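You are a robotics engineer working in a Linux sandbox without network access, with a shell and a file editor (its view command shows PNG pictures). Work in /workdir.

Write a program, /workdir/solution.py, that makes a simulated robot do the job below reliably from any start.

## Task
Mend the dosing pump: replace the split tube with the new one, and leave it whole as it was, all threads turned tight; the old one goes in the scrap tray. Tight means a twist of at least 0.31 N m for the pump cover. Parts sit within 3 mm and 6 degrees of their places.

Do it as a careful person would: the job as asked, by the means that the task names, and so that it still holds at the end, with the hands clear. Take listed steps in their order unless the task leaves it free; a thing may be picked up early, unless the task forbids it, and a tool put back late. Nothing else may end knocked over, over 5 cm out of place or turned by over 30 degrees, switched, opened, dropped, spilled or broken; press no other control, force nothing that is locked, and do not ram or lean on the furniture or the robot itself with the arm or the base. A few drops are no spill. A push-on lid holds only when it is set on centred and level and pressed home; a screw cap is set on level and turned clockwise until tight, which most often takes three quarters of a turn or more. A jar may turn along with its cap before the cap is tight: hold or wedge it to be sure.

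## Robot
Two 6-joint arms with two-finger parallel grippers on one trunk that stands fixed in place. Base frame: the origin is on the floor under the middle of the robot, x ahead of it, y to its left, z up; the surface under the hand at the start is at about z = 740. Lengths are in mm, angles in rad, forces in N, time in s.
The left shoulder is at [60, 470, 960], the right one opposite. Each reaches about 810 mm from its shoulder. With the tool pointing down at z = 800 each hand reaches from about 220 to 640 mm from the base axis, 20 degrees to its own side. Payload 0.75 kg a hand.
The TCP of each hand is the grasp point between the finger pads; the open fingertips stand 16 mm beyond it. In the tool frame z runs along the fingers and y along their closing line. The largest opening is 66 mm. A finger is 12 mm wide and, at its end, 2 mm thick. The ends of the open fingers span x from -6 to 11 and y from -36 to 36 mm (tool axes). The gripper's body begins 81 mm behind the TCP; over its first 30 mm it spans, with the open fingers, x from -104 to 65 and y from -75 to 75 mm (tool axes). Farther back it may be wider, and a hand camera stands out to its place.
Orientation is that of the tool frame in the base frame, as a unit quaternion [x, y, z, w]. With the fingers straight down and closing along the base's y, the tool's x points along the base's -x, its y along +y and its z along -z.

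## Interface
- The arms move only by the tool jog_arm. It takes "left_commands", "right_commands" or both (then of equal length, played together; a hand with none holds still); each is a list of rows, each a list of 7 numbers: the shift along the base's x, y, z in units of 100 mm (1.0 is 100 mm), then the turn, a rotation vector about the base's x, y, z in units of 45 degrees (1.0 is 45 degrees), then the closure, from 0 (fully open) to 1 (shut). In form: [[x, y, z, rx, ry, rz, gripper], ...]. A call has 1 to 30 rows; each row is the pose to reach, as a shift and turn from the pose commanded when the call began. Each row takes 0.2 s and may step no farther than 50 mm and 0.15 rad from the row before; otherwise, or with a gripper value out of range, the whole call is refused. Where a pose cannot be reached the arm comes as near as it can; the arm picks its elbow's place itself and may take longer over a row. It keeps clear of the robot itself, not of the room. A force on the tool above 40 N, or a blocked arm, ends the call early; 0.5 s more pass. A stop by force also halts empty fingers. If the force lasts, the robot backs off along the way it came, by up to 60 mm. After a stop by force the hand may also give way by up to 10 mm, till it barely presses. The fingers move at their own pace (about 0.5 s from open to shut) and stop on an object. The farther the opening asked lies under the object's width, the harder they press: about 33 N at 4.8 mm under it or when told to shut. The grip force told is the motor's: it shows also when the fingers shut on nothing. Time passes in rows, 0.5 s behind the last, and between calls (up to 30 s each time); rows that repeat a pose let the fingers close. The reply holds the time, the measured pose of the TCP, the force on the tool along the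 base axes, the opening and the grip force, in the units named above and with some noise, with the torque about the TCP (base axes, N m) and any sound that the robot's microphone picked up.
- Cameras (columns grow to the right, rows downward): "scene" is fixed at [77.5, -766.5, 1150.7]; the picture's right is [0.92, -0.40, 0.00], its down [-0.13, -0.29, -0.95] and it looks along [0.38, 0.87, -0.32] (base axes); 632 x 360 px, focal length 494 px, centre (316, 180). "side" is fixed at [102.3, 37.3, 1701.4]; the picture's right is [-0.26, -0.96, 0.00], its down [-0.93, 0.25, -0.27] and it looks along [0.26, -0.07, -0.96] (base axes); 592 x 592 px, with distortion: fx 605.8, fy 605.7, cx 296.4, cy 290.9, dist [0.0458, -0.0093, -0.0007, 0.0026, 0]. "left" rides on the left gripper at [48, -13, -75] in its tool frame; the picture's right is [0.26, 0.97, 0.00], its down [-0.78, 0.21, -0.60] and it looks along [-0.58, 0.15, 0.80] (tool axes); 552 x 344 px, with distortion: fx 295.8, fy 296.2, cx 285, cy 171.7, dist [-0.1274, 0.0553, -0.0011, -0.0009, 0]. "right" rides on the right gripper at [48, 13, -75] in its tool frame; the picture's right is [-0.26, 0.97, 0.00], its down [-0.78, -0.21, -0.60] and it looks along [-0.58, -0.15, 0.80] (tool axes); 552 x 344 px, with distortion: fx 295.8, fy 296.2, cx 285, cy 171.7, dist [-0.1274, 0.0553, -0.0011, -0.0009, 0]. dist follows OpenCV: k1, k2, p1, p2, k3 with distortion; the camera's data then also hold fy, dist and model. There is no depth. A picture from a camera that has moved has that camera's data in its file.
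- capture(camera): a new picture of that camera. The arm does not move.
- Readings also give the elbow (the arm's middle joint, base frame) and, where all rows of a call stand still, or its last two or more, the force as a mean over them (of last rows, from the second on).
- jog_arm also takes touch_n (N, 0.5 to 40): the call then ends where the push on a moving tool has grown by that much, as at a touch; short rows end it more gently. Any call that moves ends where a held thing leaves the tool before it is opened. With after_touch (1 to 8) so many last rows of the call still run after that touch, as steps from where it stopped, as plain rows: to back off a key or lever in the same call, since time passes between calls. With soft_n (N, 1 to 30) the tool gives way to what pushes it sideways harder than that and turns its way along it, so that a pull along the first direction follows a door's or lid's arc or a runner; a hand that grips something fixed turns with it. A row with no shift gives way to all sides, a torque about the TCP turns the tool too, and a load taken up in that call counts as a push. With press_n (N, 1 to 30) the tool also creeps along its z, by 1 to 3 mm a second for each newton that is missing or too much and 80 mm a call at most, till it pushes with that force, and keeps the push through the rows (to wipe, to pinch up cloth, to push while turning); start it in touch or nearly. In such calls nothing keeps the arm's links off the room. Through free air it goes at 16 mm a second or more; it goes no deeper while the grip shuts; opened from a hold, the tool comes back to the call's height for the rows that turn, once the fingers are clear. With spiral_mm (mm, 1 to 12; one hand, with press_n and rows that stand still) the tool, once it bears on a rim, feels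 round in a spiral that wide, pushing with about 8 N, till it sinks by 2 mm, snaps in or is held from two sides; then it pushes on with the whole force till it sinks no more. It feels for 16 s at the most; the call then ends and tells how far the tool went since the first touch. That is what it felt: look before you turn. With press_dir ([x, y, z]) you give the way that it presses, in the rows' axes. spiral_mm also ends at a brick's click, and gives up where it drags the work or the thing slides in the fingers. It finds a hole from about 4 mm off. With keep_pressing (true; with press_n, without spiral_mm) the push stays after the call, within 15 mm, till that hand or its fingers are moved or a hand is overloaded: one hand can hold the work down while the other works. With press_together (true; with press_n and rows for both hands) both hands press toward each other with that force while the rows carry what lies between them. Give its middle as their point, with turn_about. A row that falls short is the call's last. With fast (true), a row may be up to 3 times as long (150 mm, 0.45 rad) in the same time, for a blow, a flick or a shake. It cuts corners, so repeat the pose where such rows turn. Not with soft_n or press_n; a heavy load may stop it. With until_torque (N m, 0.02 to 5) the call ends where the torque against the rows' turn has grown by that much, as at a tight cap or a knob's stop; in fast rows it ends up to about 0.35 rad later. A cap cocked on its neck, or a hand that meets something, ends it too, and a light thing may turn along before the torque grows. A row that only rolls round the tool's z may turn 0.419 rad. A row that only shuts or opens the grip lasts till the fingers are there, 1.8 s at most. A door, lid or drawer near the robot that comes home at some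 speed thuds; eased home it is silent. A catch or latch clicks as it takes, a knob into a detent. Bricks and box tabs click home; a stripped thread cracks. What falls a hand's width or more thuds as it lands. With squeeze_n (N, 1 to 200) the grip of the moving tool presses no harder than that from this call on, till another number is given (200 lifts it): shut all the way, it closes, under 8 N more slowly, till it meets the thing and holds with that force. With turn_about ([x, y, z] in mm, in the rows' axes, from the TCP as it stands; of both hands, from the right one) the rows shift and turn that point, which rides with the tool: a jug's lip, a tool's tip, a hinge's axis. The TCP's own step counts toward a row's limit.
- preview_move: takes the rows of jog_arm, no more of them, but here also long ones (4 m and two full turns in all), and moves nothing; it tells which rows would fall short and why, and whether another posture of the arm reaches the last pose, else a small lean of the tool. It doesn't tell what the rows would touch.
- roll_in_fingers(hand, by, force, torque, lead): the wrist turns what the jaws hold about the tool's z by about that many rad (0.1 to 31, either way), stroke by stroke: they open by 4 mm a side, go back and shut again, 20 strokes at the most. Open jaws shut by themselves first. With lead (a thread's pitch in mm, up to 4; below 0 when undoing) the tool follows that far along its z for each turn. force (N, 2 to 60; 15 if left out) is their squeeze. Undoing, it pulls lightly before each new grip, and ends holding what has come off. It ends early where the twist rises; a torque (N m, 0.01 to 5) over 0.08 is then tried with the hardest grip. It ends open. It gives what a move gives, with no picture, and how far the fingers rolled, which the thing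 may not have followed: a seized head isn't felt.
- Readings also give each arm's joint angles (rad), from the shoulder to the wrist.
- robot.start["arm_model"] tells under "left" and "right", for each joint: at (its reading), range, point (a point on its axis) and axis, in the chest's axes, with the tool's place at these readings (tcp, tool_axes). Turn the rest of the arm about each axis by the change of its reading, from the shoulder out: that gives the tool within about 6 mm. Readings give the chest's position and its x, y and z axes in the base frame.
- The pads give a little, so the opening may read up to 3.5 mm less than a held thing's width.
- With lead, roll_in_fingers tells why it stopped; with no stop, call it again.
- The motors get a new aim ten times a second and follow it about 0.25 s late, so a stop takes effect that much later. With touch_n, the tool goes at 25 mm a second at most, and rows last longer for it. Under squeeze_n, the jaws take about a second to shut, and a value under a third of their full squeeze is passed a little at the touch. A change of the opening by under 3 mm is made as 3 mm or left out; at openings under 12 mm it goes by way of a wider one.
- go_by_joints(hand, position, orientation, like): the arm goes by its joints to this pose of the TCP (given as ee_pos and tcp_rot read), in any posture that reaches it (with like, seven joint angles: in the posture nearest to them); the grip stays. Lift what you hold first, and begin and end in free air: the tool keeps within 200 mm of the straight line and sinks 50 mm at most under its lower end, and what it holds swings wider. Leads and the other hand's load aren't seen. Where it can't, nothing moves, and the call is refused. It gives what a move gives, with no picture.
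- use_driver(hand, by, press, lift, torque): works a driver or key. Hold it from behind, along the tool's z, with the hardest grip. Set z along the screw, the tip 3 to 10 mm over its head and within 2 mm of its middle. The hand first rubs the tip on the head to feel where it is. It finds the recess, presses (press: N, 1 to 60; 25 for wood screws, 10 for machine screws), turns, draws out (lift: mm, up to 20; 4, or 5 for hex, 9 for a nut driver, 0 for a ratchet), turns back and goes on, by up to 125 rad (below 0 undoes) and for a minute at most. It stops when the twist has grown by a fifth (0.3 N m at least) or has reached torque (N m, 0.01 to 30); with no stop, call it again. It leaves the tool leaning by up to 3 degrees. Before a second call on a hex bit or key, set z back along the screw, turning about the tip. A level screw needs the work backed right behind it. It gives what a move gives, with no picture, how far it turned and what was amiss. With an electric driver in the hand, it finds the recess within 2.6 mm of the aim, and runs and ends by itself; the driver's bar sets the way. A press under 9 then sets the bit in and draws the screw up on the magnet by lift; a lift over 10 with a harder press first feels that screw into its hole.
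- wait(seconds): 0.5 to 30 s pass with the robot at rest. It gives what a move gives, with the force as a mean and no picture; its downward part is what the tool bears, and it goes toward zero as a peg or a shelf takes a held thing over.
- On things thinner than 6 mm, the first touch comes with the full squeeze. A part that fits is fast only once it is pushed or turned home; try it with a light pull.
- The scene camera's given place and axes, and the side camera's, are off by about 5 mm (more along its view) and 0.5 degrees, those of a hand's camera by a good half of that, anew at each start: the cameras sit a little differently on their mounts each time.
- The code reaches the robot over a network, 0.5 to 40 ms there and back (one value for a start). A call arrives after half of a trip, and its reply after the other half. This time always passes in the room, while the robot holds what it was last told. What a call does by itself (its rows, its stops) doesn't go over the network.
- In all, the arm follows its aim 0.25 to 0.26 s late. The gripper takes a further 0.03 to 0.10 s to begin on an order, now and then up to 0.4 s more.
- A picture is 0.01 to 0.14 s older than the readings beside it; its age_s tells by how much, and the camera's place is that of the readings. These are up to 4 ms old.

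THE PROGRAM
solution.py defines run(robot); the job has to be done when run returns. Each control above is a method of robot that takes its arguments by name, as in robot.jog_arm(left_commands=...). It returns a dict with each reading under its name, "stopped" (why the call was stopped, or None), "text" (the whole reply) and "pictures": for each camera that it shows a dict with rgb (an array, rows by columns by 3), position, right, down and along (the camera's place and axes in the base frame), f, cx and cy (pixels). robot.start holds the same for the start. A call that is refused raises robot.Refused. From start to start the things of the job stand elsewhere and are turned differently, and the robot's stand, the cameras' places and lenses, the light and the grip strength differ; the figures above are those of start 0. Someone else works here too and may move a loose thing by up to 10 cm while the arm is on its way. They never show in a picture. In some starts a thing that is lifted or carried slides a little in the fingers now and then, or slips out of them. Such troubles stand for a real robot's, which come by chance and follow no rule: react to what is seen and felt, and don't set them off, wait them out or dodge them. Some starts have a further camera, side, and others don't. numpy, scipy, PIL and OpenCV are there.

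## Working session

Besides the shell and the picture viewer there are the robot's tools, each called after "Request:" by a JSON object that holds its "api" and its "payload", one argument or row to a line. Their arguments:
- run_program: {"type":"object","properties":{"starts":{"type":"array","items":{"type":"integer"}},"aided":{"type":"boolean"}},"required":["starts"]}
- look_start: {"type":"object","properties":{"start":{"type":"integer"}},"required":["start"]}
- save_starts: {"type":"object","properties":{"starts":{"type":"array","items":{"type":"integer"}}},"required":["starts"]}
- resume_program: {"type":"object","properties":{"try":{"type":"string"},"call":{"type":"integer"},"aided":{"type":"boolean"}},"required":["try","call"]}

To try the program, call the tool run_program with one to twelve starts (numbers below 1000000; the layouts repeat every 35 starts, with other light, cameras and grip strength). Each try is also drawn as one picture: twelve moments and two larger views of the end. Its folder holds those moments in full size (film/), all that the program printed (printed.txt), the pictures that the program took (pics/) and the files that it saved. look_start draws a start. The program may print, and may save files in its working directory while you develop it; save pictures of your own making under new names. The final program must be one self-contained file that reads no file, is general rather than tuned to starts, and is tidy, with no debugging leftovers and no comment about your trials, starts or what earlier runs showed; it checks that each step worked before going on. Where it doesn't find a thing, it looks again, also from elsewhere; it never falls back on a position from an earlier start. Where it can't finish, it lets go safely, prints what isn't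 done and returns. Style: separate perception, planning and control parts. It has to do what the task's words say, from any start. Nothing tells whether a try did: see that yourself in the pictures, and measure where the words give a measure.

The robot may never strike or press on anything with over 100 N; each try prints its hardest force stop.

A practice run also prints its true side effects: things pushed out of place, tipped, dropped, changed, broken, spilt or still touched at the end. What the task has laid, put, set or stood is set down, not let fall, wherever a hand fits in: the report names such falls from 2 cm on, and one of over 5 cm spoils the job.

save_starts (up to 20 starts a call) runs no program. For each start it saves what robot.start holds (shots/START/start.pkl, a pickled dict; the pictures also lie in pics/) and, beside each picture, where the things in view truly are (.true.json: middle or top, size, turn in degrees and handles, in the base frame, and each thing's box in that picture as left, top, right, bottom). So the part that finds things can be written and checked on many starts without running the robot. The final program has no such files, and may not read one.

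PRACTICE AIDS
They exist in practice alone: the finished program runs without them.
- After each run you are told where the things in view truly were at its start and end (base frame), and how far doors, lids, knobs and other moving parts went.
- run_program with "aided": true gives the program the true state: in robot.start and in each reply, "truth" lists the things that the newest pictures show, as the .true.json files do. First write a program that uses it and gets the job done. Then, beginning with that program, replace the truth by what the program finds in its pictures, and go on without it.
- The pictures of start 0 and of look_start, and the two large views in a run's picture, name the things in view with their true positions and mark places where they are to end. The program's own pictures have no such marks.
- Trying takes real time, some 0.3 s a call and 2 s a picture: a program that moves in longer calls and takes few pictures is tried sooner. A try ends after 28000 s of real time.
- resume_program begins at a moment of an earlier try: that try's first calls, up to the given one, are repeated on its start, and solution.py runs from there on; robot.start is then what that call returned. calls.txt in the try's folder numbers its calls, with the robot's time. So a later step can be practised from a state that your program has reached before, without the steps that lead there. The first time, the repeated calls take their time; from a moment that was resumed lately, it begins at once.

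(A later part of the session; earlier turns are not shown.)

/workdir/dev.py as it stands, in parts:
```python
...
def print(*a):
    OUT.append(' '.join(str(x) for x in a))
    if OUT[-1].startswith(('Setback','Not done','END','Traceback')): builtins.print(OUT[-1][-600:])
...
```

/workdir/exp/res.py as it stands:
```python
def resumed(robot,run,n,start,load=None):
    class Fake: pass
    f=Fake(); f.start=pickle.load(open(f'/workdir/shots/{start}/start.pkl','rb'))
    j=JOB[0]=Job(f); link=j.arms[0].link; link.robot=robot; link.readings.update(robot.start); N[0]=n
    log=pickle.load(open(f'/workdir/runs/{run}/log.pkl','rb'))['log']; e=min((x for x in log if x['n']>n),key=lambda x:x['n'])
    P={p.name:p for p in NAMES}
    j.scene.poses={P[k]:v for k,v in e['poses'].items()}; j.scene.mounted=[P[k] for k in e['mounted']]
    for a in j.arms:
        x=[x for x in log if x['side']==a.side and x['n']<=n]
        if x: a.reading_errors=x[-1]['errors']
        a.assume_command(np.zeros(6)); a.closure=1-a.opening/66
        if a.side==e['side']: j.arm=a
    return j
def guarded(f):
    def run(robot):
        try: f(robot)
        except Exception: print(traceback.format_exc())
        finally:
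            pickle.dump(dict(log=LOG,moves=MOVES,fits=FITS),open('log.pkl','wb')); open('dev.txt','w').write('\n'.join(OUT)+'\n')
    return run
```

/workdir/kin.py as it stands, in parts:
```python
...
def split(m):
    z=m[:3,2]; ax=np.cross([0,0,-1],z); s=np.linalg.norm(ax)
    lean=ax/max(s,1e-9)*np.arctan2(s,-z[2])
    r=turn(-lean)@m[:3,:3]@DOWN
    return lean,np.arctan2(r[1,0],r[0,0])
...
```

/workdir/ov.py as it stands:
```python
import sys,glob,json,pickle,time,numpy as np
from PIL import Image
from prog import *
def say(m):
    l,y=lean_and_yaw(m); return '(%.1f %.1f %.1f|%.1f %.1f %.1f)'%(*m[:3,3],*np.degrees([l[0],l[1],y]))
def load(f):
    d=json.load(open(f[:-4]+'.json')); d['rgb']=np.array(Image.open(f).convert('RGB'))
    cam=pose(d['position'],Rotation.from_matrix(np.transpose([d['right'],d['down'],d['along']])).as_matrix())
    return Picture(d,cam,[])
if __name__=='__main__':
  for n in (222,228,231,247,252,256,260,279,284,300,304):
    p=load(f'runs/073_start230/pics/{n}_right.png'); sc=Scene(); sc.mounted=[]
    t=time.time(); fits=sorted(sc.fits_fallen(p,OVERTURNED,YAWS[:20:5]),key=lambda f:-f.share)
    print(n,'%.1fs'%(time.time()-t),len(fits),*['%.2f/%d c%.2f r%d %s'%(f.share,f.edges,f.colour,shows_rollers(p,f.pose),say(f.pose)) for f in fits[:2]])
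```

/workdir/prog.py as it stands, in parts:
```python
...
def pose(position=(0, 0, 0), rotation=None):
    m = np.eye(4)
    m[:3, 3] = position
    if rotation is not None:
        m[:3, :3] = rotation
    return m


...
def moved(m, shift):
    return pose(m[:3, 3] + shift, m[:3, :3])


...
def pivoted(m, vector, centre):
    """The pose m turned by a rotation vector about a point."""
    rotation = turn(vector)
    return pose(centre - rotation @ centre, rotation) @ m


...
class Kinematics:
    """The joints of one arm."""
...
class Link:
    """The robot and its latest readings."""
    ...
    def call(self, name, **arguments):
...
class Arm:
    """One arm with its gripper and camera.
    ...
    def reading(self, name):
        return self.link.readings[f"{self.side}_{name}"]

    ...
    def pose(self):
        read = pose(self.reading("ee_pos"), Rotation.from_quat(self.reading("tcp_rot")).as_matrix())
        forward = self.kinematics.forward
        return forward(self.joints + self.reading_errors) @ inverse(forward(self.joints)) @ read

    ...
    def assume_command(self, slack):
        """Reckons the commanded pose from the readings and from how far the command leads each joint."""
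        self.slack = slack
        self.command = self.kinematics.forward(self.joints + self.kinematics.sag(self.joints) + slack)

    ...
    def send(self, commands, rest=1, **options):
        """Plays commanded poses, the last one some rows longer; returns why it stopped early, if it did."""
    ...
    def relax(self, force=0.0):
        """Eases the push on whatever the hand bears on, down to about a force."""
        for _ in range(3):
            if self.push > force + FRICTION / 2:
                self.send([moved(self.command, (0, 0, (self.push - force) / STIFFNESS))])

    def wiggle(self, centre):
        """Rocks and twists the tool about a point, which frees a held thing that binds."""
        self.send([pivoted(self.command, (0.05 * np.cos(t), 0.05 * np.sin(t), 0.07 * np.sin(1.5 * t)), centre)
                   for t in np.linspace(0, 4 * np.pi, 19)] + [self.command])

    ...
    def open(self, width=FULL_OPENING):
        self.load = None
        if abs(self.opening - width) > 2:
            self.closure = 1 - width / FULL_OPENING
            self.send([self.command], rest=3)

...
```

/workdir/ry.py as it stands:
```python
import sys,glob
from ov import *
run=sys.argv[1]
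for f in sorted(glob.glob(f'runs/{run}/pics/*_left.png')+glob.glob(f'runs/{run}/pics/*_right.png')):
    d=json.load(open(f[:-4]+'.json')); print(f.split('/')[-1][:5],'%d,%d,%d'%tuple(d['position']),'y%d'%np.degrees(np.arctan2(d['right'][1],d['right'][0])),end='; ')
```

Request:
{"api": "run_program", "payload": {
  "starts": [282,283,284,285,286,287,288,289,290,291,292,293]
}}

```text
start 282: the program ran to its end; ended at 519 s after 360 calls; force stops 0; side effects: none; picture: runs/092_start282/film.png
truly, at the start (base frame, mm): dosing pump middle [437.0, 28.0, 789.0], turned -74.0 degrees; new tube middle [453.0, 175.0, 760.0], turned -102.0 degrees; pump rotor middle [452.0, 32.0, 825.0], turned -74.0 degrees; pump cover middle [452.0, 32.0, 849.0], turned -74.0 degrees; split tube middle [425.0, 25.0, 822.0], turned -74.0 degrees; scrap tray top [428.0, -126.0, 749.0], turned -91.0 degrees; scrap tray middle [428.0, -126.0, 760.0], turned -91.0 degrees; service tray middle [441.0, 22.0, 748.0], turned -91.0 degrees
truly, at the end (base frame, mm): dosing pump middle [439.0, 30.0, 789.0], turned -73.0 degrees; new tube middle [429.0, 27.0, 822.0], turned -73.0 degrees; pump rotor middle [453.0, 34.0, 825.0], turned -70.0 degrees; pump cover middle [453.0, 34.0, 850.0], turned -72.0 degrees; split tube middle [431.0, -129.0, 764.0], turned -92.0 degrees; scrap tray top [429.0, -126.0, 749.0], turned -91.0 degrees; blue coupling middle [411.0, -441.0, 748.0], turned 0.0 degrees; red coupling middle [368.0, -551.0, 748.0], turned 0.0 degrees; red coupling middle [497.0, -431.0, 748.0], turned 0.0 degrees; black plug middle [325.0, -583.0, 748.0], turned -180.0 degrees; scrap tray middle [429.0, -126.0, 760.0], turned -91.0 degrees; detergent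 pack middle [615.0, -454.0, 822.0], turned -90.0 degrees; blue coupling middle [454.0, -601.0, 748.0], turned 0.0 degrees; rinse aid pack middle [615.0, -555.0, 822.0], turned -90.0 degrees; blue hose middle [412.0, -675.0, 744.0]
Done: find the parts.
Done: take the cover off.
Done: take the rotor out.
Done: put the split tube in the scrap tray.
Done: fit the new tube.
Done: fit the rotor.
Done: screw the cover on tight.

start 283: the program ran to its end; ended at 500 s after 336 calls; force stops 0; side effects: none; picture: runs/092_start283/film.png
truly, at the start (base frame, mm): dosing pump middle [413.0, 15.0, 789.0], turned -96.0 degrees; new tube middle [371.0, 143.0, 760.0], turned -88.0 degrees; pump rotor middle [428.0, 14.0, 825.0], turned -96.0 degrees; pump cover middle [428.0, 14.0, 849.0], turned -96.0 degrees; split tube middle [401.0, 17.0, 822.0], turned -96.0 degrees; scrap tray top [438.0, -163.0, 749.0], turned -88.0 degrees; scrap tray middle [438.0, -163.0, 760.0], turned -88.0 degrees; service tray middle [443.0, -15.0, 748.0], turned -88.0 degrees; blue coupling middle [411.0, -441.0, 748.0], turned 0.0 degrees; red coupling middle [497.0, -431.0, 748.0], turned 0.0 degrees
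truly, at the end (base frame, mm): dosing pump middle [414.0, 15.0, 789.0], turned -95.0 degrees; new tube middle [404.0, 16.0, 822.0], turned -94.0 degrees; pump rotor middle [430.0, 14.0, 825.0], turned -95.0 degrees; pump cover middle [429.0, 14.0, 850.0], turned -93.0 degrees; split tube middle [435.0, -167.0, 764.0], turned -88.0 degrees; scrap tray top [439.0, -164.0, 749.0], turned -88.0 degrees; blue coupling middle [411.0, -441.0, 748.0], turned 0.0 degrees; red coupling middle [497.0, -431.0, 748.0], turned 0.0 degrees; red coupling middle [368.0, -551.0, 748.0], turned 0.0 degrees; scrap tray middle [439.0, -164.0, 760.0], turned -88.0 degrees; black plug middle [325.0, -583.0, 748.0], turned 180.0 degrees; detergent pack middle [614.0, -454.0, 822.0], turned -90.0 degrees; blue coupling middle [454.0, -601.0, 748.0], turned 0.0 degrees; rinse aid pack middle [614.0, -555.0, 822.0], turned -90.0 degrees; blue hose middle [412.0, -675.0, 744.0]
Done: find the parts.
Done: take the cover off.
Done: take the rotor out.
Done: put the split tube in the scrap tray.
Done: fit the new tube.
Done: fit the rotor.
Done: screw the cover on tight.

start 284: the program ran to its end; ended at 514 s after 341 calls; force stops 0; side effects: none; picture: runs/092_start284/film.png
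truly, at the start (base frame, mm): dosing pump middle [456.0, 81.0, 789.0], turned -91.0 degrees; new tube middle [407.0, 224.0, 760.0], turned -93.0 degrees; pump rotor middle [471.0, 81.0, 825.0], turned -91.0 degrees; pump cover middle [471.0, 81.0, 849.0], turned -91.0 degrees; split tube middle [444.0, 82.0, 822.0], turned -91.0 degrees; scrap tray top [446.0, -87.0, 749.0], turned -93.0 degrees; scrap tray middle [446.0, -87.0, 760.0], turned -93.0 degrees; service tray middle [465.0, 61.0, 748.0], turned -93.0 degrees; blue coupling middle [411.0, -391.0, 748.0], turned 0.0 degrees; red coupling middle [497.0, -381.0, 748.0], turned 0.0 degrees
truly, at the end (base frame, mm): dosing pump middle [458.0, 81.0, 789.0], turned -92.0 degrees; new tube middle [448.0, 81.0, 822.0], turned -91.0 degrees; pump rotor middle [473.0, 80.0, 825.0], turned -92.0 degrees; pump cover middle [473.0, 80.0, 850.0], turned -92.0 degrees; split tube middle [444.0, -87.0, 764.0], turned -93.0 degrees; scrap tray top [447.0, -87.0, 749.0], turned -93.0 degrees; blue coupling middle [411.0, -391.0, 748.0], turned 0.0 degrees; red coupling middle [368.0, -501.0, 748.0], turned 0.0 degrees; black plug middle [325.0, -533.0, 748.0], turned 180.0 degrees; red coupling middle [497.0, -381.0, 748.0], turned 0.0 degrees; detergent pack middle [614.0, -404.0, 822.0], turned -90.0 degrees; blue coupling middle [454.0, -551.0, 748.0], turned 0.0 degrees; scrap tray middle [447.0, -87.0, 760.0], turned -93.0 degrees; rinse aid pack middle [614.0, -505.0, 822.0], turned -90.0 degrees; blue hose middle [412.0, -625.0, 744.0]; red hose middle [497.0, -615.0, 744.0]
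Done: find the parts.
Done: take the cover off.
Done: take the rotor out.
Done: put the split tube in the scrap tray.
Done: fit the new tube.
Done: fit the rotor.
Done: screw the cover on tight.

start 285: the program ran to its end; ended at 487 s after 334 calls; force stops 0; side effects: none; picture: runs/092_start285/film.png
truly, at the start (base frame, mm): dosing pump middle [358.0, 94.0, 789.0], turned -82.0 degrees; new tube middle [350.0, 243.0, 760.0], turned -95.0 degrees; pump rotor middle [373.0, 96.0, 825.0], turned -82.0 degrees; pump cover middle [373.0, 96.0, 849.0], turned -82.0 degrees; split tube middle [346.0, 92.0, 822.0], turned -82.0 degrees; scrap tray top [382.0, -69.0, 749.0], turned -95.0 degrees; scrap tray middle [382.0, -69.0, 760.0], turned -95.0 degrees; service tray middle [404.0, 78.0, 748.0], turned -95.0 degrees; blue coupling middle [361.0, -341.0, 748.0], turned 0.0 degrees; red coupling middle [447.0, -331.0, 748.0], turned 0.0 degrees; pump leaflet middle [717.0, 116.0, 873.0], turned -85.0 degrees
truly, at the end (base frame, mm): dosing pump middle [359.0, 92.0, 789.0], turned -81.0 degrees; new tube middle [348.0, 91.0, 822.0], turned -81.0 degrees; pump rotor middle [374.0, 95.0, 825.0], turned -81.0 degrees; pump cover middle [374.0, 95.0, 850.0], turned -79.0 degrees; split tube middle [384.0, -70.0, 764.0], turned -95.0 degrees; scrap tray top [383.0, -70.0, 749.0], turned -95.0 degrees; blue coupling middle [361.0, -341.0, 748.0], turned 0.0 degrees; red coupling middle [318.0, -451.0, 748.0], turned 0.0 degrees; black plug middle [275.0, -483.0, 748.0], turned 180.0 degrees; red coupling middle [447.0, -331.0, 748.0], turned 0.0 degrees; detergent pack middle [564.0, -355.0, 822.0], turned -90.0 degrees; blue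 coupling middle [404.0, -501.0, 748.0], turned 0.0 degrees; rinse aid pack middle [564.0, -456.0, 822.0], turned -90.0 degrees; blue hose middle [362.0, -575.0, 744.0]; red hose middle [447.0, -565.0, 744.0]; scrap tray middle [383.0, -70.0, 760.0], turned -95.0 degrees
Done: find the parts.
Done: take the cover off.
Done: take the rotor out.
Done: put the split tube in the scrap tray.
Done: fit the new tube.
Done: fit the rotor.
Done: screw the cover on tight.

start 286: the program ran to its end; ended at 512 s after 348 calls; force stops 0; side effects: none; picture: runs/092_start286/film.png
truly, at the start (base frame, mm): dosing pump middle [411.0, -16.0, 789.0], turned -107.0 degrees; new tube middle [399.0, 119.0, 760.0], turned -93.0 degrees; pump rotor middle [425.0, -20.0, 825.0], turned -107.0 degrees; pump cover middle [425.0, -20.0, 849.0], turned -107.0 degrees; split tube middle [399.0, -12.0, 822.0], turned -107.0 degrees; scrap tray top [438.0, -192.0, 749.0], turned -93.0 degrees; scrap tray middle [438.0, -192.0, 760.0], turned -93.0 degrees; service tray middle [456.0, -45.0, 748.0], turned -93.0 degrees; blue coupling middle [411.0, -441.0, 748.0], turned 0.0 degrees; red coupling middle [497.0, -431.0, 748.0], turned 0.0 degrees; detergent pack middle [614.0, -454.0, 822.0], turned -90.0 degrees
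truly, at the end (base frame, mm): dosing pump middle [412.0, -15.0, 789.0], turned -107.0 degrees; new tube middle [402.0, -12.0, 822.0], turned -107.0 degrees; pump rotor middle [426.0, -20.0, 825.0], turned -109.0 degrees; pump cover middle [426.0, -19.0, 850.0], turned -106.0 degrees; split tube middle [434.0, -197.0, 764.0], turned -94.0 degrees; scrap tray top [438.0, -191.0, 749.0], turned -93.0 degrees; blue coupling middle [411.0, -441.0, 748.0], turned 0.0 degrees; scrap tray middle [438.0, -191.0, 760.0], turned -93.0 degrees; red coupling middle [497.0, -431.0, 748.0], turned 0.0 degrees; red coupling middle [368.0, -551.0, 748.0], turned 0.0 degrees; black plug middle [325.0, -583.0, 748.0], turned 180.0 degrees; detergent pack middle [614.0, -454.0, 822.0], turned -90.0 degrees; blue coupling middle [454.0, -601.0, 748.0], turned 0.0 degrees; rinse aid pack middle [614.0, -555.0, 822.0], turned -90.0 degrees
Done: find the parts.
Done: take the cover off.
Done: take the rotor out.
Done: put the split tube in the scrap tray.
Done: fit the new tube.
Done: fit the rotor.
Done: screw the cover on tight.

start 287: the program ran to its end; ended at 553 s after 385 calls; force stops 0; side effects: none; picture: runs/092_start287/film.png
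truly, at the start (base frame, mm): dosing pump middle [373.0, 54.0, 789.0], turned -99.0 degrees; new tube middle [480.0, 198.0, 760.0], turned -107.0 degrees; pump rotor middle [388.0, 51.0, 825.0], turned -99.0 degrees; pump cover middle [388.0, 51.0, 849.0], turned -99.0 degrees; split tube middle [361.0, 55.0, 822.0], turned -99.0 degrees; scrap tray top [393.0, -107.0, 749.0], turned -93.0 degrees; scrap tray middle [393.0, -107.0, 760.0], turned -93.0 degrees; service tray middle [410.0, 41.0, 748.0], turned -93.0 degrees; blue coupling middle [361.0, -341.0, 748.0], turned 0.0 degrees; red coupling middle [447.0, -331.0, 748.0], turned 0.0 degrees; detergent pack middle [564.0, -355.0, 822.0], turned -90.0 degrees; red coupling middle [318.0, -451.0, 748.0], turned 0.0 degrees; pump leaflet middle [721.0, 48.0, 873.0], turned -95.0 degrees
truly, at the end (base frame, mm): dosing pump middle [376.0, 52.0, 789.0], turned -100.0 degrees; new tube middle [366.0, 53.0, 822.0], turned -99.0 degrees; pump rotor middle [391.0, 49.0, 825.0], turned -98.0 degrees; pump cover middle [391.0, 49.0, 850.0], turned -99.0 degrees; split tube middle [392.0, -112.0, 764.0], turned -92.0 degrees; scrap tray top [394.0, -108.0, 749.0], turned -93.0 degrees; blue coupling middle [361.0, -341.0, 748.0], turned 0.0 degrees; red coupling middle [318.0, -451.0, 748.0], turned 0.0 degrees; black plug middle [275.0, -483.0, 748.0], turned 180.0 degrees; red coupling middle [447.0, -331.0, 748.0], turned 0.0 degrees; blue coupling middle [404.0, -501.0, 748.0], turned 0.0 degrees; detergent pack middle [564.0, -355.0, 822.0], turned -90.0 degrees; rinse aid pack middle [564.0, -456.0, 822.0], turned -90.0 degrees; blue hose middle [362.0, -575.0, 744.0]; scrap tray middle [394.0, -108.0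, 760.0], turned -93.0 degrees; red hose middle [447.0, -565.0, 744.0]
Done: find the parts.
Done: take the cover off.
Done: take the rotor out.
Done: put the split tube in the scrap tray.
Setback: the new tube is not where it was.
Done: fit the new tube.
Done: fit the rotor.
Done: screw the cover on tight.

start 288: the program ran to its end; ended at 515 s after 357 calls; force stops 0; side effects: none; picture: runs/092_start288/film.png
truly, at the start (base frame, mm): dosing pump middle [453.0, 47.0, 789.0], turned -85.0 degrees; new tube middle [346.0, 170.0, 760.0], turned -90.0 degrees; pump rotor middle [468.0, 48.0, 825.0], turned -85.0 degrees; pump cover middle [468.0, 48.0, 849.0], turned -85.0 degrees; split tube middle [440.0, 46.0, 822.0], turned -85.0 degrees; scrap tray top [403.0, -138.0, 749.0], turned -90.0 degrees; scrap tray middle [403.0, -138.0, 760.0], turned -90.0 degrees; service tray middle [413.0, 10.0, 748.0], turned -90.0 degrees; blue coupling middle [361.0, -391.0, 748.0], turned 0.0 degrees; red coupling middle [447.0, -381.0, 748.0], turned 0.0 degrees; detergent pack middle [564.0, -404.0, 822.0], turned -90.0 degrees
truly, at the end (base frame, mm): dosing pump middle [454.0, 46.0, 789.0], turned -85.0 degrees; new tube middle [444.0, 45.0, 822.0], turned -84.0 degrees; pump rotor middle [469.0, 48.0, 825.0], turned -83.0 degrees; pump cover middle [469.0, 48.0, 850.0], turned -83.0 degrees; split tube middle [405.0, -143.0, 764.0], turned -91.0 degrees; scrap tray top [404.0, -139.0, 749.0], turned -90.0 degrees; blue coupling middle [361.0, -391.0, 748.0], turned 0.0 degrees; red coupling middle [447.0, -381.0, 748.0], turned 0.0 degrees; red coupling middle [318.0, -501.0, 748.0], turned 0.0 degrees; black plug middle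 [275.0, -533.0, 748.0], turned 180.0 degrees; detergent pack middle [564.0, -404.0, 822.0], turned -90.0 degrees; blue coupling middle [404.0, -551.0, 748.0], turned 0.0 degrees; scrap tray middle [404.0, -139.0, 760.0], turned -90.0 degrees; rinse aid pack middle [564.0, -505.0, 822.0], turned -90.0 degrees; blue hose middle [362.0, -625.0, 744.0]; red hose middle [447.0, -615.0, 744.0]
Done: find the parts.
Done: take the cover off.
Done: take the rotor out.
Done: put the split tube in the scrap tray.
Done: fit the new tube.
Done: fit the rotor.
Done: screw the cover on tight.

start 289: the program ran to its end; ended at 506 s after 374 calls; force stops 0; side effects: none; picture: runs/092_start289/film.png
truly, at the start (base frame, mm): dosing pump middle [409.0, 59.0, 789.0], turned -87.0 degrees; new tube middle [377.0, 191.0, 760.0], turned -88.0 degrees; pump rotor middle [424.0, 60.0, 825.0], turned -87.0 degrees; pump cover middle [424.0, 60.0, 849.0], turned -87.0 degrees; split tube middle [397.0, 59.0, 822.0], turned -87.0 degrees; scrap tray top [448.0, -115.0, 749.0], turned -88.0 degrees; scrap tray middle [448.0, -115.0, 760.0], turned -88.0 degrees; service tray middle [451.0, 34.0, 748.0], turned -88.0 degrees; blue coupling middle [411.0, -341.0, 748.0], turned 0.0 degrees; red coupling middle [497.0, -331.0, 748.0], turned 0.0 degrees; detergent pack middle [614.0, -355.0, 822.0], turned -90.0 degrees; red coupling middle [368.0, -451.0, 748.0], turned 0.0 degrees
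truly, at the end (base frame, mm): dosing pump middle [411.0, 58.0, 789.0], turned -87.0 degrees; new tube middle [400.0, 57.0, 822.0], turned -85.0 degrees; pump rotor middle [425.0, 59.0, 825.0], turned -87.0 degrees; pump cover middle [426.0, 59.0, 850.0], turned -85.0 degrees; split tube middle [447.0, -116.0, 764.0], turned -88.0 degrees; scrap tray top [449.0, -116.0, 749.0], turned -88.0 degrees; blue coupling middle [411.0, -341.0, 748.0], turned 0.0 degrees; red coupling middle [368.0, -451.0, 748.0], turned 0.0 degrees; black plug middle [325.0, -483.0, 748.0], turned 180.0 degrees; red coupling middle [497.0, -331.0, 748.0], turned 0.0 degrees; blue coupling middle [454.0, -501.0, 748.0], turned 0.0 degrees; detergent pack middle [614.0, -355.0, 822.0], turned -90.0 degrees; blue hose middle [412.0, -575.0, 744.0]; rinse aid pack middle [614.0, -456.0, 822.0], turned -90.0 degrees; scrap tray middle [449.0, -116.0, 760.0], turned -88.0 degrees; red hose middle [497.0, -565.0, 744.0]
Done: find the parts.
Done: take the cover off.
Done: take the rotor out.
Done: put the split tube in the scrap tray.
Done: fit the new tube.
Done: fit the rotor.
Done: screw the cover on tight.

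start 290: the program ran to its end; ended at 525 s after 347 calls; force stops 0; side effects: none; picture: runs/092_start290/film.png
truly, at the start (base frame, mm): dosing pump middle [429.0, 49.0, 789.0], turned -90.0 degrees; new tube middle [347.0, 204.0, 760.0], turned -89.0 degrees; pump rotor middle [444.0, 49.0, 825.0], turned -90.0 degrees; pump cover middle [444.0, 49.0, 849.0], turned -90.0 degrees; split tube middle [416.0, 50.0, 822.0], turned -90.0 degrees; scrap tray top [411.0, -103.0, 749.0], turned -89.0 degrees; scrap tray middle [411.0, -103.0, 760.0], turned -89.0 degrees; service tray middle [417.0, 46.0, 748.0], turned -89.0 degrees; blue coupling middle [361.0, -391.0, 748.0], turned 0.0 degrees; red coupling middle [447.0, -381.0, 748.0], turned 0.0 degrees; detergent pack middle [564.0, -404.0, 822.0], turned -90.0 degrees; pump leaflet middle [715.0, 43.0, 873.0], turned -81.0 degrees
truly, at the end (base frame, mm): dosing pump middle [430.0, 48.0, 789.0], turned -90.0 degrees; new tube middle [419.0, 48.0, 822.0], turned -90.0 degrees; pump rotor middle [445.0, 48.0, 825.0], turned -93.0 degrees; pump cover middle [445.0, 48.0, 850.0], turned -89.0 degrees; split tube middle [408.0, -108.0, 764.0], turned -90.0 degrees; scrap tray top [411.0, -103.0, 749.0], turned -89.0 degrees; blue coupling middle [361.0, -391.0, 748.0], turned 0.0 degrees; red coupling middle [447.0, -381.0, 748.0], turned 0.0 degrees; red coupling middle [318.0, -501.0, 748.0], turned 0.0 degrees; black plug middle [275.0, -533.0, 748.0], turned 180.0 degrees; detergent pack middle [564.0, -404.0, 822.0], turned -90.0 degrees; blue coupling middle [404.0, -551.0, 748.0], turned 0.0 degrees; rinse aid pack middle [564.0, -505.0, 822.0], turned -90.0 degrees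; scrap tray middle [411.0, -103.0, 760.0], turned -89.0 degrees; blue hose middle [362.0, -625.0, 744.0]; red hose middle [447.0, -615.0, 744.0]
Done: find the parts.
Done: take the cover off.
Done: take the rotor out.
Done: put the split tube in the scrap tray.
Done: fit the new tube.
Done: fit the rotor.
Done: screw the cover on tight.

start 291: the program ran to its end; ended at 723 s after 495 calls; force stops 0; side effects: none; picture: runs/092_start291/film.png
truly, at the start (base frame, mm): dosing pump middle [351.0, 2.0, 789.0], turned -86.0 degrees; new tube middle [324.0, 123.0, 760.0], turned -88.0 degrees; pump rotor middle [366.0, 4.0, 825.0], turned -86.0 degrees; pump cover middle [366.0, 4.0, 849.0], turned -86.0 degrees; split tube middle [339.0, 2.0, 822.0], turned -86.0 degrees; scrap tray top [391.0, -183.0, 749.0], turned -88.0 degrees; scrap tray middle [391.0, -183.0, 760.0], turned -88.0 degrees; service tray middle [396.0, -35.0, 748.0], turned -88.0 degrees; blue coupling middle [361.0, -391.0, 748.0], turned 0.0 degrees; red coupling middle [447.0, -381.0, 748.0], turned 0.0 degrees; detergent pack middle [564.0, -404.0, 822.0], turned -90.0 degrees; red coupling middle [318.0, -501.0, 748.0], turned 0.0 degrees
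truly, at the end (base frame, mm): dosing pump middle [353.0, 2.0, 789.0], turned -86.0 degrees; new tube middle [343.0, 1.0, 822.0], turned -86.0 degrees; pump rotor middle [368.0, 3.0, 825.0], turned -86.0 degrees; pump cover middle [368.0, 3.0, 850.0], turned -83.0 degrees; split tube middle [391.0, -187.0, 764.0], turned -88.0 degrees; scrap tray top [392.0, -184.0, 749.0], turned -88.0 degrees; blue coupling middle [361.0, -391.0, 748.0], turned 0.0 degrees; red coupling middle [447.0, -381.0, 748.0], turned 0.0 degrees; red coupling middle [318.0, -501.0, 748.0], turned 0.0 degrees; scrap tray middle [392.0, -184.0, 760.0], turned -88.0 degrees; detergent pack middle [564.0, -404.0, 822.0], turned -90.0 degrees; black plug middle [275.0, -533.0, 748.0], turned 180.0 degrees; blue coupling middle [404.0, -551.0, 748.0], turned 0.0 degrees; rinse aid pack middle [564.0, -505.0, 822.0], turned -90.0 degrees; blue hose middle [362.0, -625.0, 744.0]; red hose middle [447.0, -615.0, 744.0]
Done: find the parts.
Done: take the cover off.
Done: take the rotor out.
Done: put the split tube in the scrap tray.
Done: fit the new tube.
Done: fit the rotor.
Done: screw the cover on tight.

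start 292: the program ran to its end; ended at 732 s after 498 calls; force stops 1, the hardest at 40 N; side effects: none; picture: runs/092_start292/film.png
truly, at the start (base frame, mm): dosing pump middle [424.0, -17.0, 789.0], turned -104.0 degrees; new tube middle [399.0, 127.0, 760.0], turned -94.0 degrees; pump rotor middle [438.0, -21.0, 825.0], turned -104.0 degrees; pump cover middle [438.0, -21.0, 849.0], turned -104.0 degrees; split tube middle [412.0, -14.0, 822.0], turned -104.0 degrees; scrap tray top [432.0, -184.0, 749.0], turned -94.0 degrees; scrap tray middle [432.0, -184.0, 760.0], turned -94.0 degrees; service tray middle [454.0, -37.0, 748.0], turned -94.0 degrees; blue coupling middle [411.0, -441.0, 748.0], turned 0.0 degrees; red coupling middle [497.0, -431.0, 748.0], turned 0.0 degrees; detergent pack middle [615.0, -454.0, 822.0], turned -90.0 degrees; pump leaflet middle [735.0, 44.0, 873.0], turned -92.0 degrees
truly, at the end (base frame, mm): dosing pump middle [426.0, -16.0, 789.0], turned -105.0 degrees; new tube middle [416.0, -13.0, 822.0], turned -105.0 degrees; pump rotor middle [440.0, -19.0, 825.0], turned -105.0 degrees; pump cover middle [440.0, -20.0, 850.0], turned -103.0 degrees; split tube middle [436.0, -184.0, 764.0], turned -95.0 degrees; scrap tray top [433.0, -183.0, 749.0], turned -94.0 degrees; blue coupling middle [411.0, -441.0, 748.0], turned 0.0 degrees; scrap tray middle [433.0, -183.0, 760.0], turned -94.0 degrees; red coupling middle [368.0, -551.0, 748.0], turned 0.0 degrees; red coupling middle [497.0, -431.0, 748.0], turned 0.0 degrees; black plug middle [325.0, -583.0, 748.0], turned -180.0 degrees; detergent pack middle [615.0, -454.0, 822.0], turned -90.0 degrees; blue coupling middle [454.0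, -601.0, 748.0], turned 0.0 degrees; rinse aid pack middle [615.0, -555.0, 822.0], turned -90.0 degrees
Done: find the parts.
Done: take the cover off.
Done: take the rotor out.
Done: put the split tube in the scrap tray.
Done: fit the new tube.
Done: fit the rotor.
Done: screw the cover on tight.

start 293: the program ran to its end; ended at 528 s after 362 calls; force stops 0; side effects: none; picture: runs/092_start293/film.png
truly, at the start (base frame, mm): dosing pump middle [390.0, 31.0, 789.0], turned -101.0 degrees; new tube middle [467.0, 174.0, 760.0], turned -96.0 degrees; pump rotor middle [405.0, 28.0, 825.0], turned -101.0 degrees; pump cover middle [405.0, 28.0, 849.0], turned -101.0 degrees; split tube middle [378.0, 33.0, 822.0], turned -101.0 degrees; scrap tray top [392.0, -137.0, 749.0], turned -90.0 degrees; scrap tray middle [392.0, -137.0, 760.0], turned -90.0 degrees; service tray middle [403.0, 11.0, 748.0], turned -90.0 degrees; red coupling middle [447.0, -381.0, 748.0], turned 0.0 degrees; blue coupling middle [361.0, -391.0, 748.0], turned 0.0 degrees; detergent pack middle [565.0, -404.0, 822.0], turned -90.0 degrees; red coupling middle [318.0, -501.0, 748.0], turned 0.0 degrees; rinse aid pack middle [565.0, -505.0, 822.0], turned -90.0 degrees; pump leaflet middle [726.0, 61.0, 873.0], turned -76.0 degrees
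truly, at the end (base frame, mm): dosing pump middle [391.0, 30.0, 789.0], turned -101.0 degrees; new tube middle [381.0, 31.0, 822.0], turned -101.0 degrees; pump rotor middle [406.0, 27.0, 825.0], turned -102.0 degrees; pump cover middle [406.0, 27.0, 850.0], turned -99.0 degrees; split tube middle [392.0, -137.0, 764.0], turned -89.0 degrees; scrap tray top [393.0, -138.0, 749.0], turned -90.0 degrees; blue coupling middle [361.0, -391.0, 748.0], turned 0.0 degrees; red coupling middle [447.0, -381.0, 748.0], turned 0.0 degrees; red coupling middle [318.0, -501.0, 748.0], turned 0.0 degrees; detergent pack middle [565.0, -404.0, 822.0], turned -90.0 degrees; black plug middle [275.0, -533.0, 748.0], turned -180.0 degrees; blue coupling middle [404.0, -551.0, 748.0], turned 0.0 degrees; scrap tray middle [393.0, -138.0, 760.0], turned -90.0 degrees; rinse aid pack middle [565.0, -505.0, 822.0], turned -90.0 degrees; blue hose middle [362.0, -625.0, 744.0]; red hose middle [447.0, -615.0, 744.0]
Done: find the parts.
Done: take the cover off.
Done: take the rotor out.
Done: put the split tube in the scrap tray.
Done: fit the new tube.
Done: fit the rotor.
Done: screw the cover on tight.
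```

```bash
cd /workdir && for s in 291 292; do echo == $s; python3 ry.py 092_start$s | tr ';' '\n' | awk '{n=substr($1,1,3)+0; if(n>280) printf "%s;", $0}'; echo; done; grep -n "THREAD_TURN =\|THREAD_START =\|TIGHTENING =\|PITCH =\|ROLL_LIMIT =\|^FRICTION" solution.py; sed -n '/^def plan_way_in/,/^def plan_twists/p;/^def plan_wing_grip/,/^# =====/p' solution.py
```

```text
== 291
 281_l 369,-39,920 y179; 291_l 368,-40,916 y178; 296_l 366,-55,987 y179; 297_l 366,-56,988 y179; 300_l 382,-49,1018 y-163; 303_l 325,226,932 y-167; 307_l 324,239,889 y-167; 318_l 384,-35,991 y-162; 320_l 383,-36,985 y-162; 326_l 381,-35,958 y-166; 331_l 381,-35,958 y-166; 333_l 380,-35,954 y-166; 341_l 358,-50,1024 y170; 345_r 324,-65,1012 y140; 349_r 333,-37,971 y141; 365_r 343,-66,1012 y160; 369_r 347,-47,969 y160; 387_r 348,-70,1008 y161; 391_r 348,-48,968 y161; 399_r 339,-42,941 y149; 406_r 392,71,1017 y-28; 409_r 391,70,1000 y-28; 412_r 388,48,971 y-28; 428_r 290,7,1012 y82; 431_r 315,11,975 y80; 440_r 372,-45,967 y-174; 443_r 357,-47,991 y169; 445_r 356,-47,977 y169; 450_r 354,-47,949 y166; 456_r 353,-48,950 y166; 461_r 355,-47,952 y166; 463_r 354,-47,944 y166; 470_r 323,-61,1011 y142; 471_r 323,-61,1011 y142; 475_r 335,-38,971 y142; 495_r 345,-68,1010 y160; 499_r 348,-46,969 y159; 516_r 347,-68,1009 y162; 520_r 359,-49,966 y171; 532_r 354,-46,944 y167; 534_r 353,-45,944 y165; 542_r 366,77,1005 y-8;
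== 292
 282_r 364,-325,938 y-13; 286_r 366,-336,893 y-13; 300_r 466,6,998 y-29; 303_r 467,4,984 y-29; 308_r 466,3,959 y-32; 314_r 467,3,960 y-33; 319_r 468,2,959 y-32; 321_r 467,2,954 y-32; 328_r 474,7,1026 y-39; 332_r 400,-87,1016 y139; 338_r 409,-67,971 y139; 358_r 410,-93,1004 y153; 363_r 421,-73,973 y152; 380_r 414,-97,1007 y152; 385_r 420,-73,969 y153; 398_r 408,-61,943 y133; 406_r 394,-85,1012 y135; 409_r 478,12,1019 y-44; 414_r 480,5,968 y-44; 431_r 374,-7,1026 y67; 437_r 396,-13,968 y65; 449_r 435,-78,969 y169; 453_r 418,-75,993 y149; 456_r 420,-75,976 y149; 461_r 418,-72,957 y146; 467_r 419,-72,955 y146; 469_r 418,-70,952 y146; 471_r 418,-71,951 y146; 473_r 418,-71,949 y146; 479_r 408,-97,1008 y145; 481_r 406,-96,1014 y145; 485_r 414,-71,971 y144; 500_r 413,-96,1013 y152; 504_r 421,-74,973 y153; 521_r 412,-96,1011 y152; 526_r 423,-73,968 y155; 540_r 419,-70,943 y149; 548_r 457,26,1014 y-29;
211:PITCH, THREAD_TURN = 4.0, 2 * np.pi
212:THREAD_START = 4.0      # height of the cover when it lies loose on its thread
213:TIGHTENING = 0.3        # how far a cover that is just tight can still be turned on
782:ROLL_LIMIT = 2.95
1067:FRICTION = 8.0          # N: an upward force beyond this is more than the joints' friction
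def plan_way_in(part, hold):
    """The poses in the pump's frame that lead a part into its place; it is lined up at the first.

    The tube's block has little room between its guides. It goes in with one end low, slides
    against the guide on that side, and only then comes level. The cover's thread ends a full
    turn from where it catches; set on slightly ahead, its wing comes straight just before that.
    """
    if part is ROTOR:
        return [lifted(23), lifted(12), lifted(-4)]
    if part is COVER:
        return [lifted(10, -0.06), lifted(0, -0.06)]
    high = np.sign(hold[0, 0])
    tipped = pivoted(lifted(0, 0.03 * high), (0, -0.12 * high, 0), part.handle * (1, 1, 0))
    return [moved(tipped, (0, 0, 14)), moved(tipped, (0, 0, 5.5)), moved(tipped, (-6 * high, 0, 5.5)),
            pose((-4 * high, 0, -1)), lifted(-2)]


def plan_first_turn(arm, centre):
    """Commands that turn the held cover a little way on; they end where the arm or the wrist can go no farther."""
    turns = (pivoted(arm.command, (0, 0, -0.06 * step), centre) for step in range(1, 8))
    return list(takewhile(lambda tool: arm.kinematics.span(tool) < SPAN_LIMIT and arm.kinematics.allows(tool), turns))


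def plan_twists(rolled):
def plan_wing_grip(arm, cover, direction):
    """The tool's pose on the cover's wing that leaves the wrist the longest turn (1: to undo)."""
    tools = [arm.kinematics.within_reach(cover @ aim(COVER.handle, yaw)) for yaw in COVER.grips]
    rolls = [arm.kinematics.roll_of(arm.kinematics.solve(tool, arm.kinematics.zero)) for tool in tools]
    return tools[np.argmax([direction * roll if abs(roll) < ROLL_LIMIT else -np.inf for roll in rolls])]


def plan_undo_stroke(wound, stroke):
    """How far to undo the cover in one grip, given how far it is wound on and how far the wrist goes.

    A loose cover that is let go catches its thread again and then jams if turned further back.
    So the last stroke leads from well inside the thread to beyond its end.
    """
    if wound < 0.2:
        return 0.0
    return wound + 0.6 if stroke > wound + 0.6 else min(stroke, wound - 1.2)


def plan_views(arms, near):
    """Arms and tool poses that look down on the table, those with the best view of a point first."""
    spots = [np.array(spot) for spot in product((230, 330, 430), range(-480, 481, 120))]
    spots.sort(key=lambda spot: length((spot + (90, 0) - near[:2]) * (1.5, 1)))
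    views = []
    for x, y in spots:
        arm = min(arms, key=lambda arm: arm.kinematics.span(aim((x, y, 1000))))
        if 250 < arm.kinematics.span(aim((x, y, 1000))) - 60:
            views.append((arm, arm.kinematics.within_reach(aim((x, y, 1000)))))
    return views


# =============================================================================
```

```bash
cd /workdir && sed -n '/^class Arm/,/def close_on/p' solution.py
```

```text
class Arm:
    """One arm with its gripper and camera.

    The joints sag and stick, so moves are planned on the joints' commands with both allowed for.
    """

    def __init__(self, link, side):
        self.link, self.side = link, side
        self.kinematics = Kinematics(link.readings, side)
        self.reading_errors = np.zeros(6)
        self.closure = 0.0
        self.load = self.load_pose = None
        self.assume_command(np.zeros(6))
        data = link.readings["pictures"][side]
        axes = Rotation.from_matrix(np.transpose([data["right"], data["down"], data["along"]]))
        nominal = inverse(self.pose) @ pose(data["position"], axes.as_matrix())
        self.mount = calibrate_mount(data, nominal, self.opening)

    # ---- readings

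    def reading(self, name):
        return self.link.readings[f"{self.side}_{name}"]

    @property
    def joints(self):
        return np.array(self.reading("joint angles"))[self.kinematics.used]

    @property
    def opening(self):
        return self.reading("width")

    @property
    def pose(self):
        read = pose(self.reading("ee_pos"), Rotation.from_quat(self.reading("tcp_rot")).as_matrix())
        forward = self.kinematics.forward
        return forward(self.joints + self.reading_errors) @ inverse(forward(self.joints)) @ read

    @property
    def rolled(self):
        return self.kinematics.roll_of(self.joints)

    @property
    def push(self):
        """The force with which the hand bears down, friction included."""
        return self.reading("ft_force")[2]

    @property
    def twist(self):
        """The torque against a clockwise roll, friction included."""
        return -self.pose[:3, 2] @ self.reading("moment")

    def look(self):
        data = self.link.call("capture", camera=self.side)["pictures"][self.side]
        tool = inverse(self.mount)
        fingers = placed_fingers(BLADES, tool, self.opening) + placed_fingers(KNUCKLES, tool, self.opening)
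        return Picture(data, self.pose @ self.mount, fingers)

    def level(self, seen, height):
        """Corrects the joints' readings by a thing that stands level at a known height.

        Returns what that does to the poses seen from here.
        """
        before = self.pose
        _, axes, points = self.kinematics.chain(self.joints + self.reading_errors)
        jacobian = np.c_[axes[:, :2], np.cross(axes, seen[:3, 3] - points)[:, 2]].T
        error = np.r_[-lean_and_yaw(seen)[0][:2], height - seen[2, 3]] + jacobian @ self.reading_errors
        gain = np.square((0, 0.01, 0.01, 0.03, 0.03, 0))[:, None] * jacobian.T
        noise = np.diag(np.square((0.002, 0.002, 1.5)))
        self.reading_errors = gain @ np.linalg.solve(jacobian @ gain + noise, error)
        return self.pose @ inverse(before)

    # ---- commands

    def assume_command(self, slack):
        """Reckons the commanded pose from the readings and from how far the command leads each joint."""
        self.slack = slack
        self.command = self.kinematics.forward(self.joints + self.kinematics.sag(self.joints) + slack)

    def commanded_joints(self):
        return self.kinematics.refine(self.command, self.joints)

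    def strain(self):
        return self.commanded_joints() - self.joints - self.kinematics.sag(self.joints)

    def send(self, commands, rest=1, **options):
        """Plays commanded poses, the last one some rows longer; returns why it stopped early, if it did."""
        commands = commands + commands[-1:] * rest
        for first in range(0, len(commands), ROWS_PER_CALL):
            batch, strain = commands[first:first + ROWS_PER_CALL], self.strain()
            rows = [np.r_[(m[:3, 3] - self.command[:3, 3]) / 100, rotvec(m @ inverse(self.command)) / (np.pi / 4),
                          self.closure].tolist() for m in batch]
            stopped = self.link.call("jog_arm", **{f"{self.side}_commands": rows}, **options)["stopped"]
            if stopped:
                self.assume_command(np.zeros(6))
            else:
                self.command = batch[-1]
                self.slack = np.clip(self.slack + self.strain() - strain, -PLAY, PLAY)
            if self.load and self.opening < self.load.width / 2:
                lost, self.load = self.load, None
                raise Slip(lost, self.pose @ self.load_pose)
            if stopped:
                return stopped
        return None

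    def go(self, goal, **options):
        """One move to a pose, which ends within a few millimetres of it."""
        kinematics, joints = self.kinematics, self.joints
        goal, actual = kinematics.within_reach(goal), joints + self.reading_errors
        change = kinematics.solve(goal @ inverse(self.pose) @ kinematics.forward(actual), actual) - actual
        taut = self.commanded_joints() + np.where(np.abs(change) > 0.0009, np.sign(change) * PLAY - self.slack, 0)
        start = kinematics.forward(taut)
        end = kinematics.forward(taut + change + kinematics.sag(joints + change) - kinematics.sag(joints))
        return self.send(straight_path(self.command, start) + kinematics.path(start, end, taut), **options)

    def travel(self, goal):
        """A move through free air."""
        if length(goal[:3, 3] - self.pose[:3, 3]) + 80 * length(rotvec(goal @ inverse(self.pose))) < 5:
            return
        stopped = self.go(goal)
        self.assume_command(self.slack)
        if stopped:
            raise Setback(f"the {self.side} arm was {stopped}")
        if self.load and self.push < -1.7 * FRICTION:
            raise Setback(f"the {self.load.name} is held fast")

    def rise(self, height):
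        self.travel(moved(self.pose, (0, 0, height)))

    def settle(self, goal, tolerance, tries=5):
        """Repeats the move till the readings agree with the goal, or the hand bears on something."""
        goal = self.kinematics.within_reach(goal)
        for _ in range(tries):
            shift, angle = goal[:3, 3] - self.pose[:3, 3], rotvec(goal @ inverse(self.pose))
            if max(length(shift[:2]), abs(shift[2]) / 2, 80 * length(angle)) < tolerance:
                return
            if self.go(goal):
                raise Setback(f"the {self.side} hand met something")
            if self.push > 1.5 * FRICTION:
                return self.relax()

    def press(self, force):
        """Bears down with about a force."""
        for _ in range(4):
            if self.push > force - 3 or self.send([moved(self.command, (0, 0, (self.push - force) / STIFFNESS))]):
                return

    def relax(self, force=0.0):
        """Eases the push on whatever the hand bears on, down to about a force."""
        for _ in range(3):
            if self.push > force + FRICTION / 2:
                self.send([moved(self.command, (0, 0, (self.push - force) / STIFFNESS))])

    def wiggle(self, centre):
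        """Rocks and twists the tool about a point, which frees a held thing that binds."""
        self.send([pivoted(self.command, (0.05 * np.cos(t), 0.05 * np.sin(t), 0.07 * np.sin(1.5 * t)), centre)
                   for t in np.linspace(0, 4 * np.pi, 19)] + [self.command])

    def lower(self, height):
        """Goes straight down till it bears on something, which is expected with the TCP at a height.

        The joints' friction can feel like a touch, so an early one counts only if the hand is held up.
        """
        for _ in range(6):
            before = self.pose[2, 3]
            self.go(moved(self.pose, (0, 0, -7)))
            if self.pose[2, 3] > before - 2.5:
                self.relax()
                break
            depths = np.arange(5, max(self.pose[2, 3] - height + 30, 10), 5)
            self.send([moved(self.command, (0, 0, -depth)) for depth in depths], touch_n=6)
            if self.pose[2, 3] < height + 7:
                break

    def roll(self, angle, pitch=0.0, step=0.14, **options):
        """Turns the tool about its own axis, counter-clockwise from above, along a thread of that pitch."""
        angles = np.linspace(0, angle, int(abs(angle) / step) + 2)[1:]
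        return self.send([self.command @ lifted(-pitch * a / (2 * np.pi), -a) for a in angles], **options)

    def open(self, width=FULL_OPENING):
        self.load = None
        if abs(self.opening - width) > 2:
            self.closure = 1 - width / FULL_OPENING
            self.send([self.command], rest=3)

    def close_on(self, part, part_pose):
```

```bash
cd /workdir && cat > cn.py <<'E'
import sys,glob,json,numpy as np
run=sys.argv[1]; lo,hi=int(sys.argv[2]),int(sys.argv[3])
calls=[l.split() for l in open(f'runs/{run}/calls.txt') if l[0].isdigit()]
caps=[c for c in calls if c[-1]=='capture']
pics=[f for f in sorted(glob.glob(f'runs/{run}/pics/*_left.png')+glob.glob(f'runs/{run}/pics/*_right.png')) if not f.split('/')[-1].startswith('000')]
print(len(caps),len(pics))
for c,f in zip(caps,pics):
    n=f.split('/')[-1][:5]
    if lo<=int(n[:3])<=hi: print(n,'call',c[0],c[1],end='; ')
print()
E
python3 cn.py 092_start291 315 350; python3 cn.py 092_start292 300 340; python3 cn.py 090_start279 315 346; python3 cn.py 090_start274 380 420;  python3 cn.py 090_start266 365 392; ls exp | tr '\n' ' '; cat exp/z2.py | head -40; head -3 runs/092_start291/calls.txt
```

```text
90 90
318_l call 280 397.1; 320_l call 282 398.6; 326_l call 287 403.4; 331_l call 292 408.1; 333_l call 294 409.6; 341_l call 302 419.7; 345_r call 305 426.8; 349_r call 309 431.0; 
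88 88
300_r call 261 378.8; 303_r call 264 381.2; 308_r call 269 386.1; 314_r call 274 390.9; 319_r call 279 395.9; 321_r call 281 397.2; 328_r call 288 406.5; 332_r call 291 415.9; 338_r call 297 422.5; 
93 93
317_r call 278 396.8; 319_r call 280 398.2; 324_r call 285 403.1; 327_r call 288 405.7; 329_r call 290 407.2; 336_r call 297 416.6; 340_r call 300 425.5; 345_r call 305 432.5; 
103 103
380_l call 336 507.4; 383_l call 339 510.1; 386_l call 342 512.7; 388_l call 344 514.1; 393_l call 349 519.1; 398_l call 354 524.1; 400_l call 356 525.6; 402_l call 358 527.3; 411_l call 366 537.3; 414_l call 369 541.2; 418_l call 373 545.7; 
79 79
368_l call 326 464.5; 370_l call 328 466.1; 374_l call 332 469.7; 377_l call 335 472.0; 383_l call 341 480.4; 385_l call 343 481.9; 390_l call 347 486.1; 
cfg.json e1.py e2.py e3.py e4.py e5.py e6.py head.py p1.py p2.py p3.py res.py w1.py w2.py w3.py x1.py x2.py x3.py x4.py x5.py x6.py x7.py x8.py y1.py y2.py y3.py y4.py z1.py z2.py z3.py exec(open('/workdir/exp/res.py').read())
@guarded
def run(robot):
    j=resumed(robot,'078_start221',646,221); a=j.arm
    a.load=COVER; a.closure=1.0; a.load_pose=inverse(a.pose)@j.scene.poses[PUMP]@lifted(42); j.scene.poses[SCRAP_TRAY]=upright((392,-182,745),np.radians(-88)); j.wound=0.0
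    j.spots[COVER,a]=np.array([293.,-332.])
    def first():
        if a.load: j.install(COVER)
        j.close_cover()
    builtins.print(j.attempt(first))
    j.rest(j.arm)
1 2.8 s jog_arm
2 4.9 s jog_arm
3 4.9 s capture
```

```bash
cd /workdir && cat exp/res.py; cat > exp/c1.py <<'E'
import json
def run(robot):
    cfg=json.load(open('/workdir/exp/cfg.json'))
    link=Link(robot); r=link.readings
    side='left' if r['left_width']<40 else 'right'
    a=Arm.__new__(Arm); a.link=link; a.side=side; a.closure=1.0; a.load=None; a.reading_errors=np.zeros(6)
    import pickle
    a.kinematics=Kinematics({**pickle.load(open('/workdir/shots/0/start.pkl','rb')),**r},side); a.assume_command(np.zeros(6))
    def show(tag):
        r=link.call('capture',camera=side); T={t['name']:t for t in r['truth'] if 'centre' in t}; c,p=T['pump cover'],T['dosing pump']
        print(tag,'rel',np.subtract(c['centre'],T['pump rotor']['centre']),'tilt',c['tilt'],'yaw',c['yaw']-p['yaw'],'foot',c['foot_top_z'],'pump z',p['foot_top_z'][0],p['tilt'],'F',a.reading('ft_force'),'M',a.reading('moment'),'z',a.reading('ee_pos')[2])
    def pull():
        a.send([moved(a.command,(0,0,h)) for h in (6,12,18,24)],rest=2); show('pulled')
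    show('start'); centre=a.pose[:3,3]-(0,0,30)
    for op in cfg['ops']:
        if op=='turn': a.send([pivoted(a.command,(0,0,-0.06*s),centre) for s in range(1,8)]); show('turned')
        if op=='pull': pull()
        if op=='wiggle': a.wiggle(centre); show('wiggled')
        if op=='relax': a.relax(11); show('relaxed')
        if op=='regrip':
            a.relax(); a.open(30); show('open'); a.closure=1.0; a.send([a.command],rest=4); show('shut')
E
echo '{"ops":["relax","turn","pull"]}' > exp/cfg.json; cat prog.py exp/c1.py > solution.py; sed -n '/^class Kinematics/,/def chain/p' prog.py
```

```text
def resumed(robot,run,n,start,load=None):
    class Fake: pass
    f=Fake(); f.start=pickle.load(open(f'/workdir/shots/{start}/start.pkl','rb'))
    j=JOB[0]=Job(f); link=j.arms[0].link; link.robot=robot; link.readings.update(robot.start); N[0]=n
    log=pickle.load(open(f'/workdir/runs/{run}/log.pkl','rb'))['log']; e=min((x for x in log if x['n']>n),key=lambda x:x['n'])
    P={p.name:p for p in NAMES}
    j.scene.poses={P[k]:v for k,v in e['poses'].items()}; j.scene.mounted=[P[k] for k in e['mounted']]
    for a in j.arms:
        x=[x for x in log if x['side']==a.side and x['n']<=n]
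        if x: a.reading_errors=x[-1]['errors']
        a.assume_command(np.zeros(6)); a.closure=1-a.opening/66
        if a.side==e['side']: j.arm=a
    return j
def guarded(f):
    def run(robot):
        try: f(robot)
        except Exception: print(traceback.format_exc())
        finally:
            pickle.dump(dict(log=LOG,moves=MOVES,fits=FITS),open('log.pkl','wb')); open('dev.txt','w').write('\n'.join(OUT)+'\n')
    return run
class Kinematics:
    """The joints of one arm."""

    def __init__(self, start, side):
        model = start["arm_model"][side]
        self.used = [index for index, axis in enumerate(model["axis"]) if np.any(axis)]
        self.zero, self.ranges = np.array(model["at"])[self.used], np.array(model["range"])[self.used]
        self.points = np.array(model["point"])[self.used] + start["chest position"]
        self.axes = unit(np.array(model["axis"])[self.used])
        self.tool = pose(np.add(model["tcp"], start["chest position"]),
                         Rotation.from_matrix(np.transpose(model["tool_axes"])).as_matrix())
        self.shoulder = self.points[1]
        self.outward = np.sign(self.shoulder[1])

    def chain(self, joints):
```

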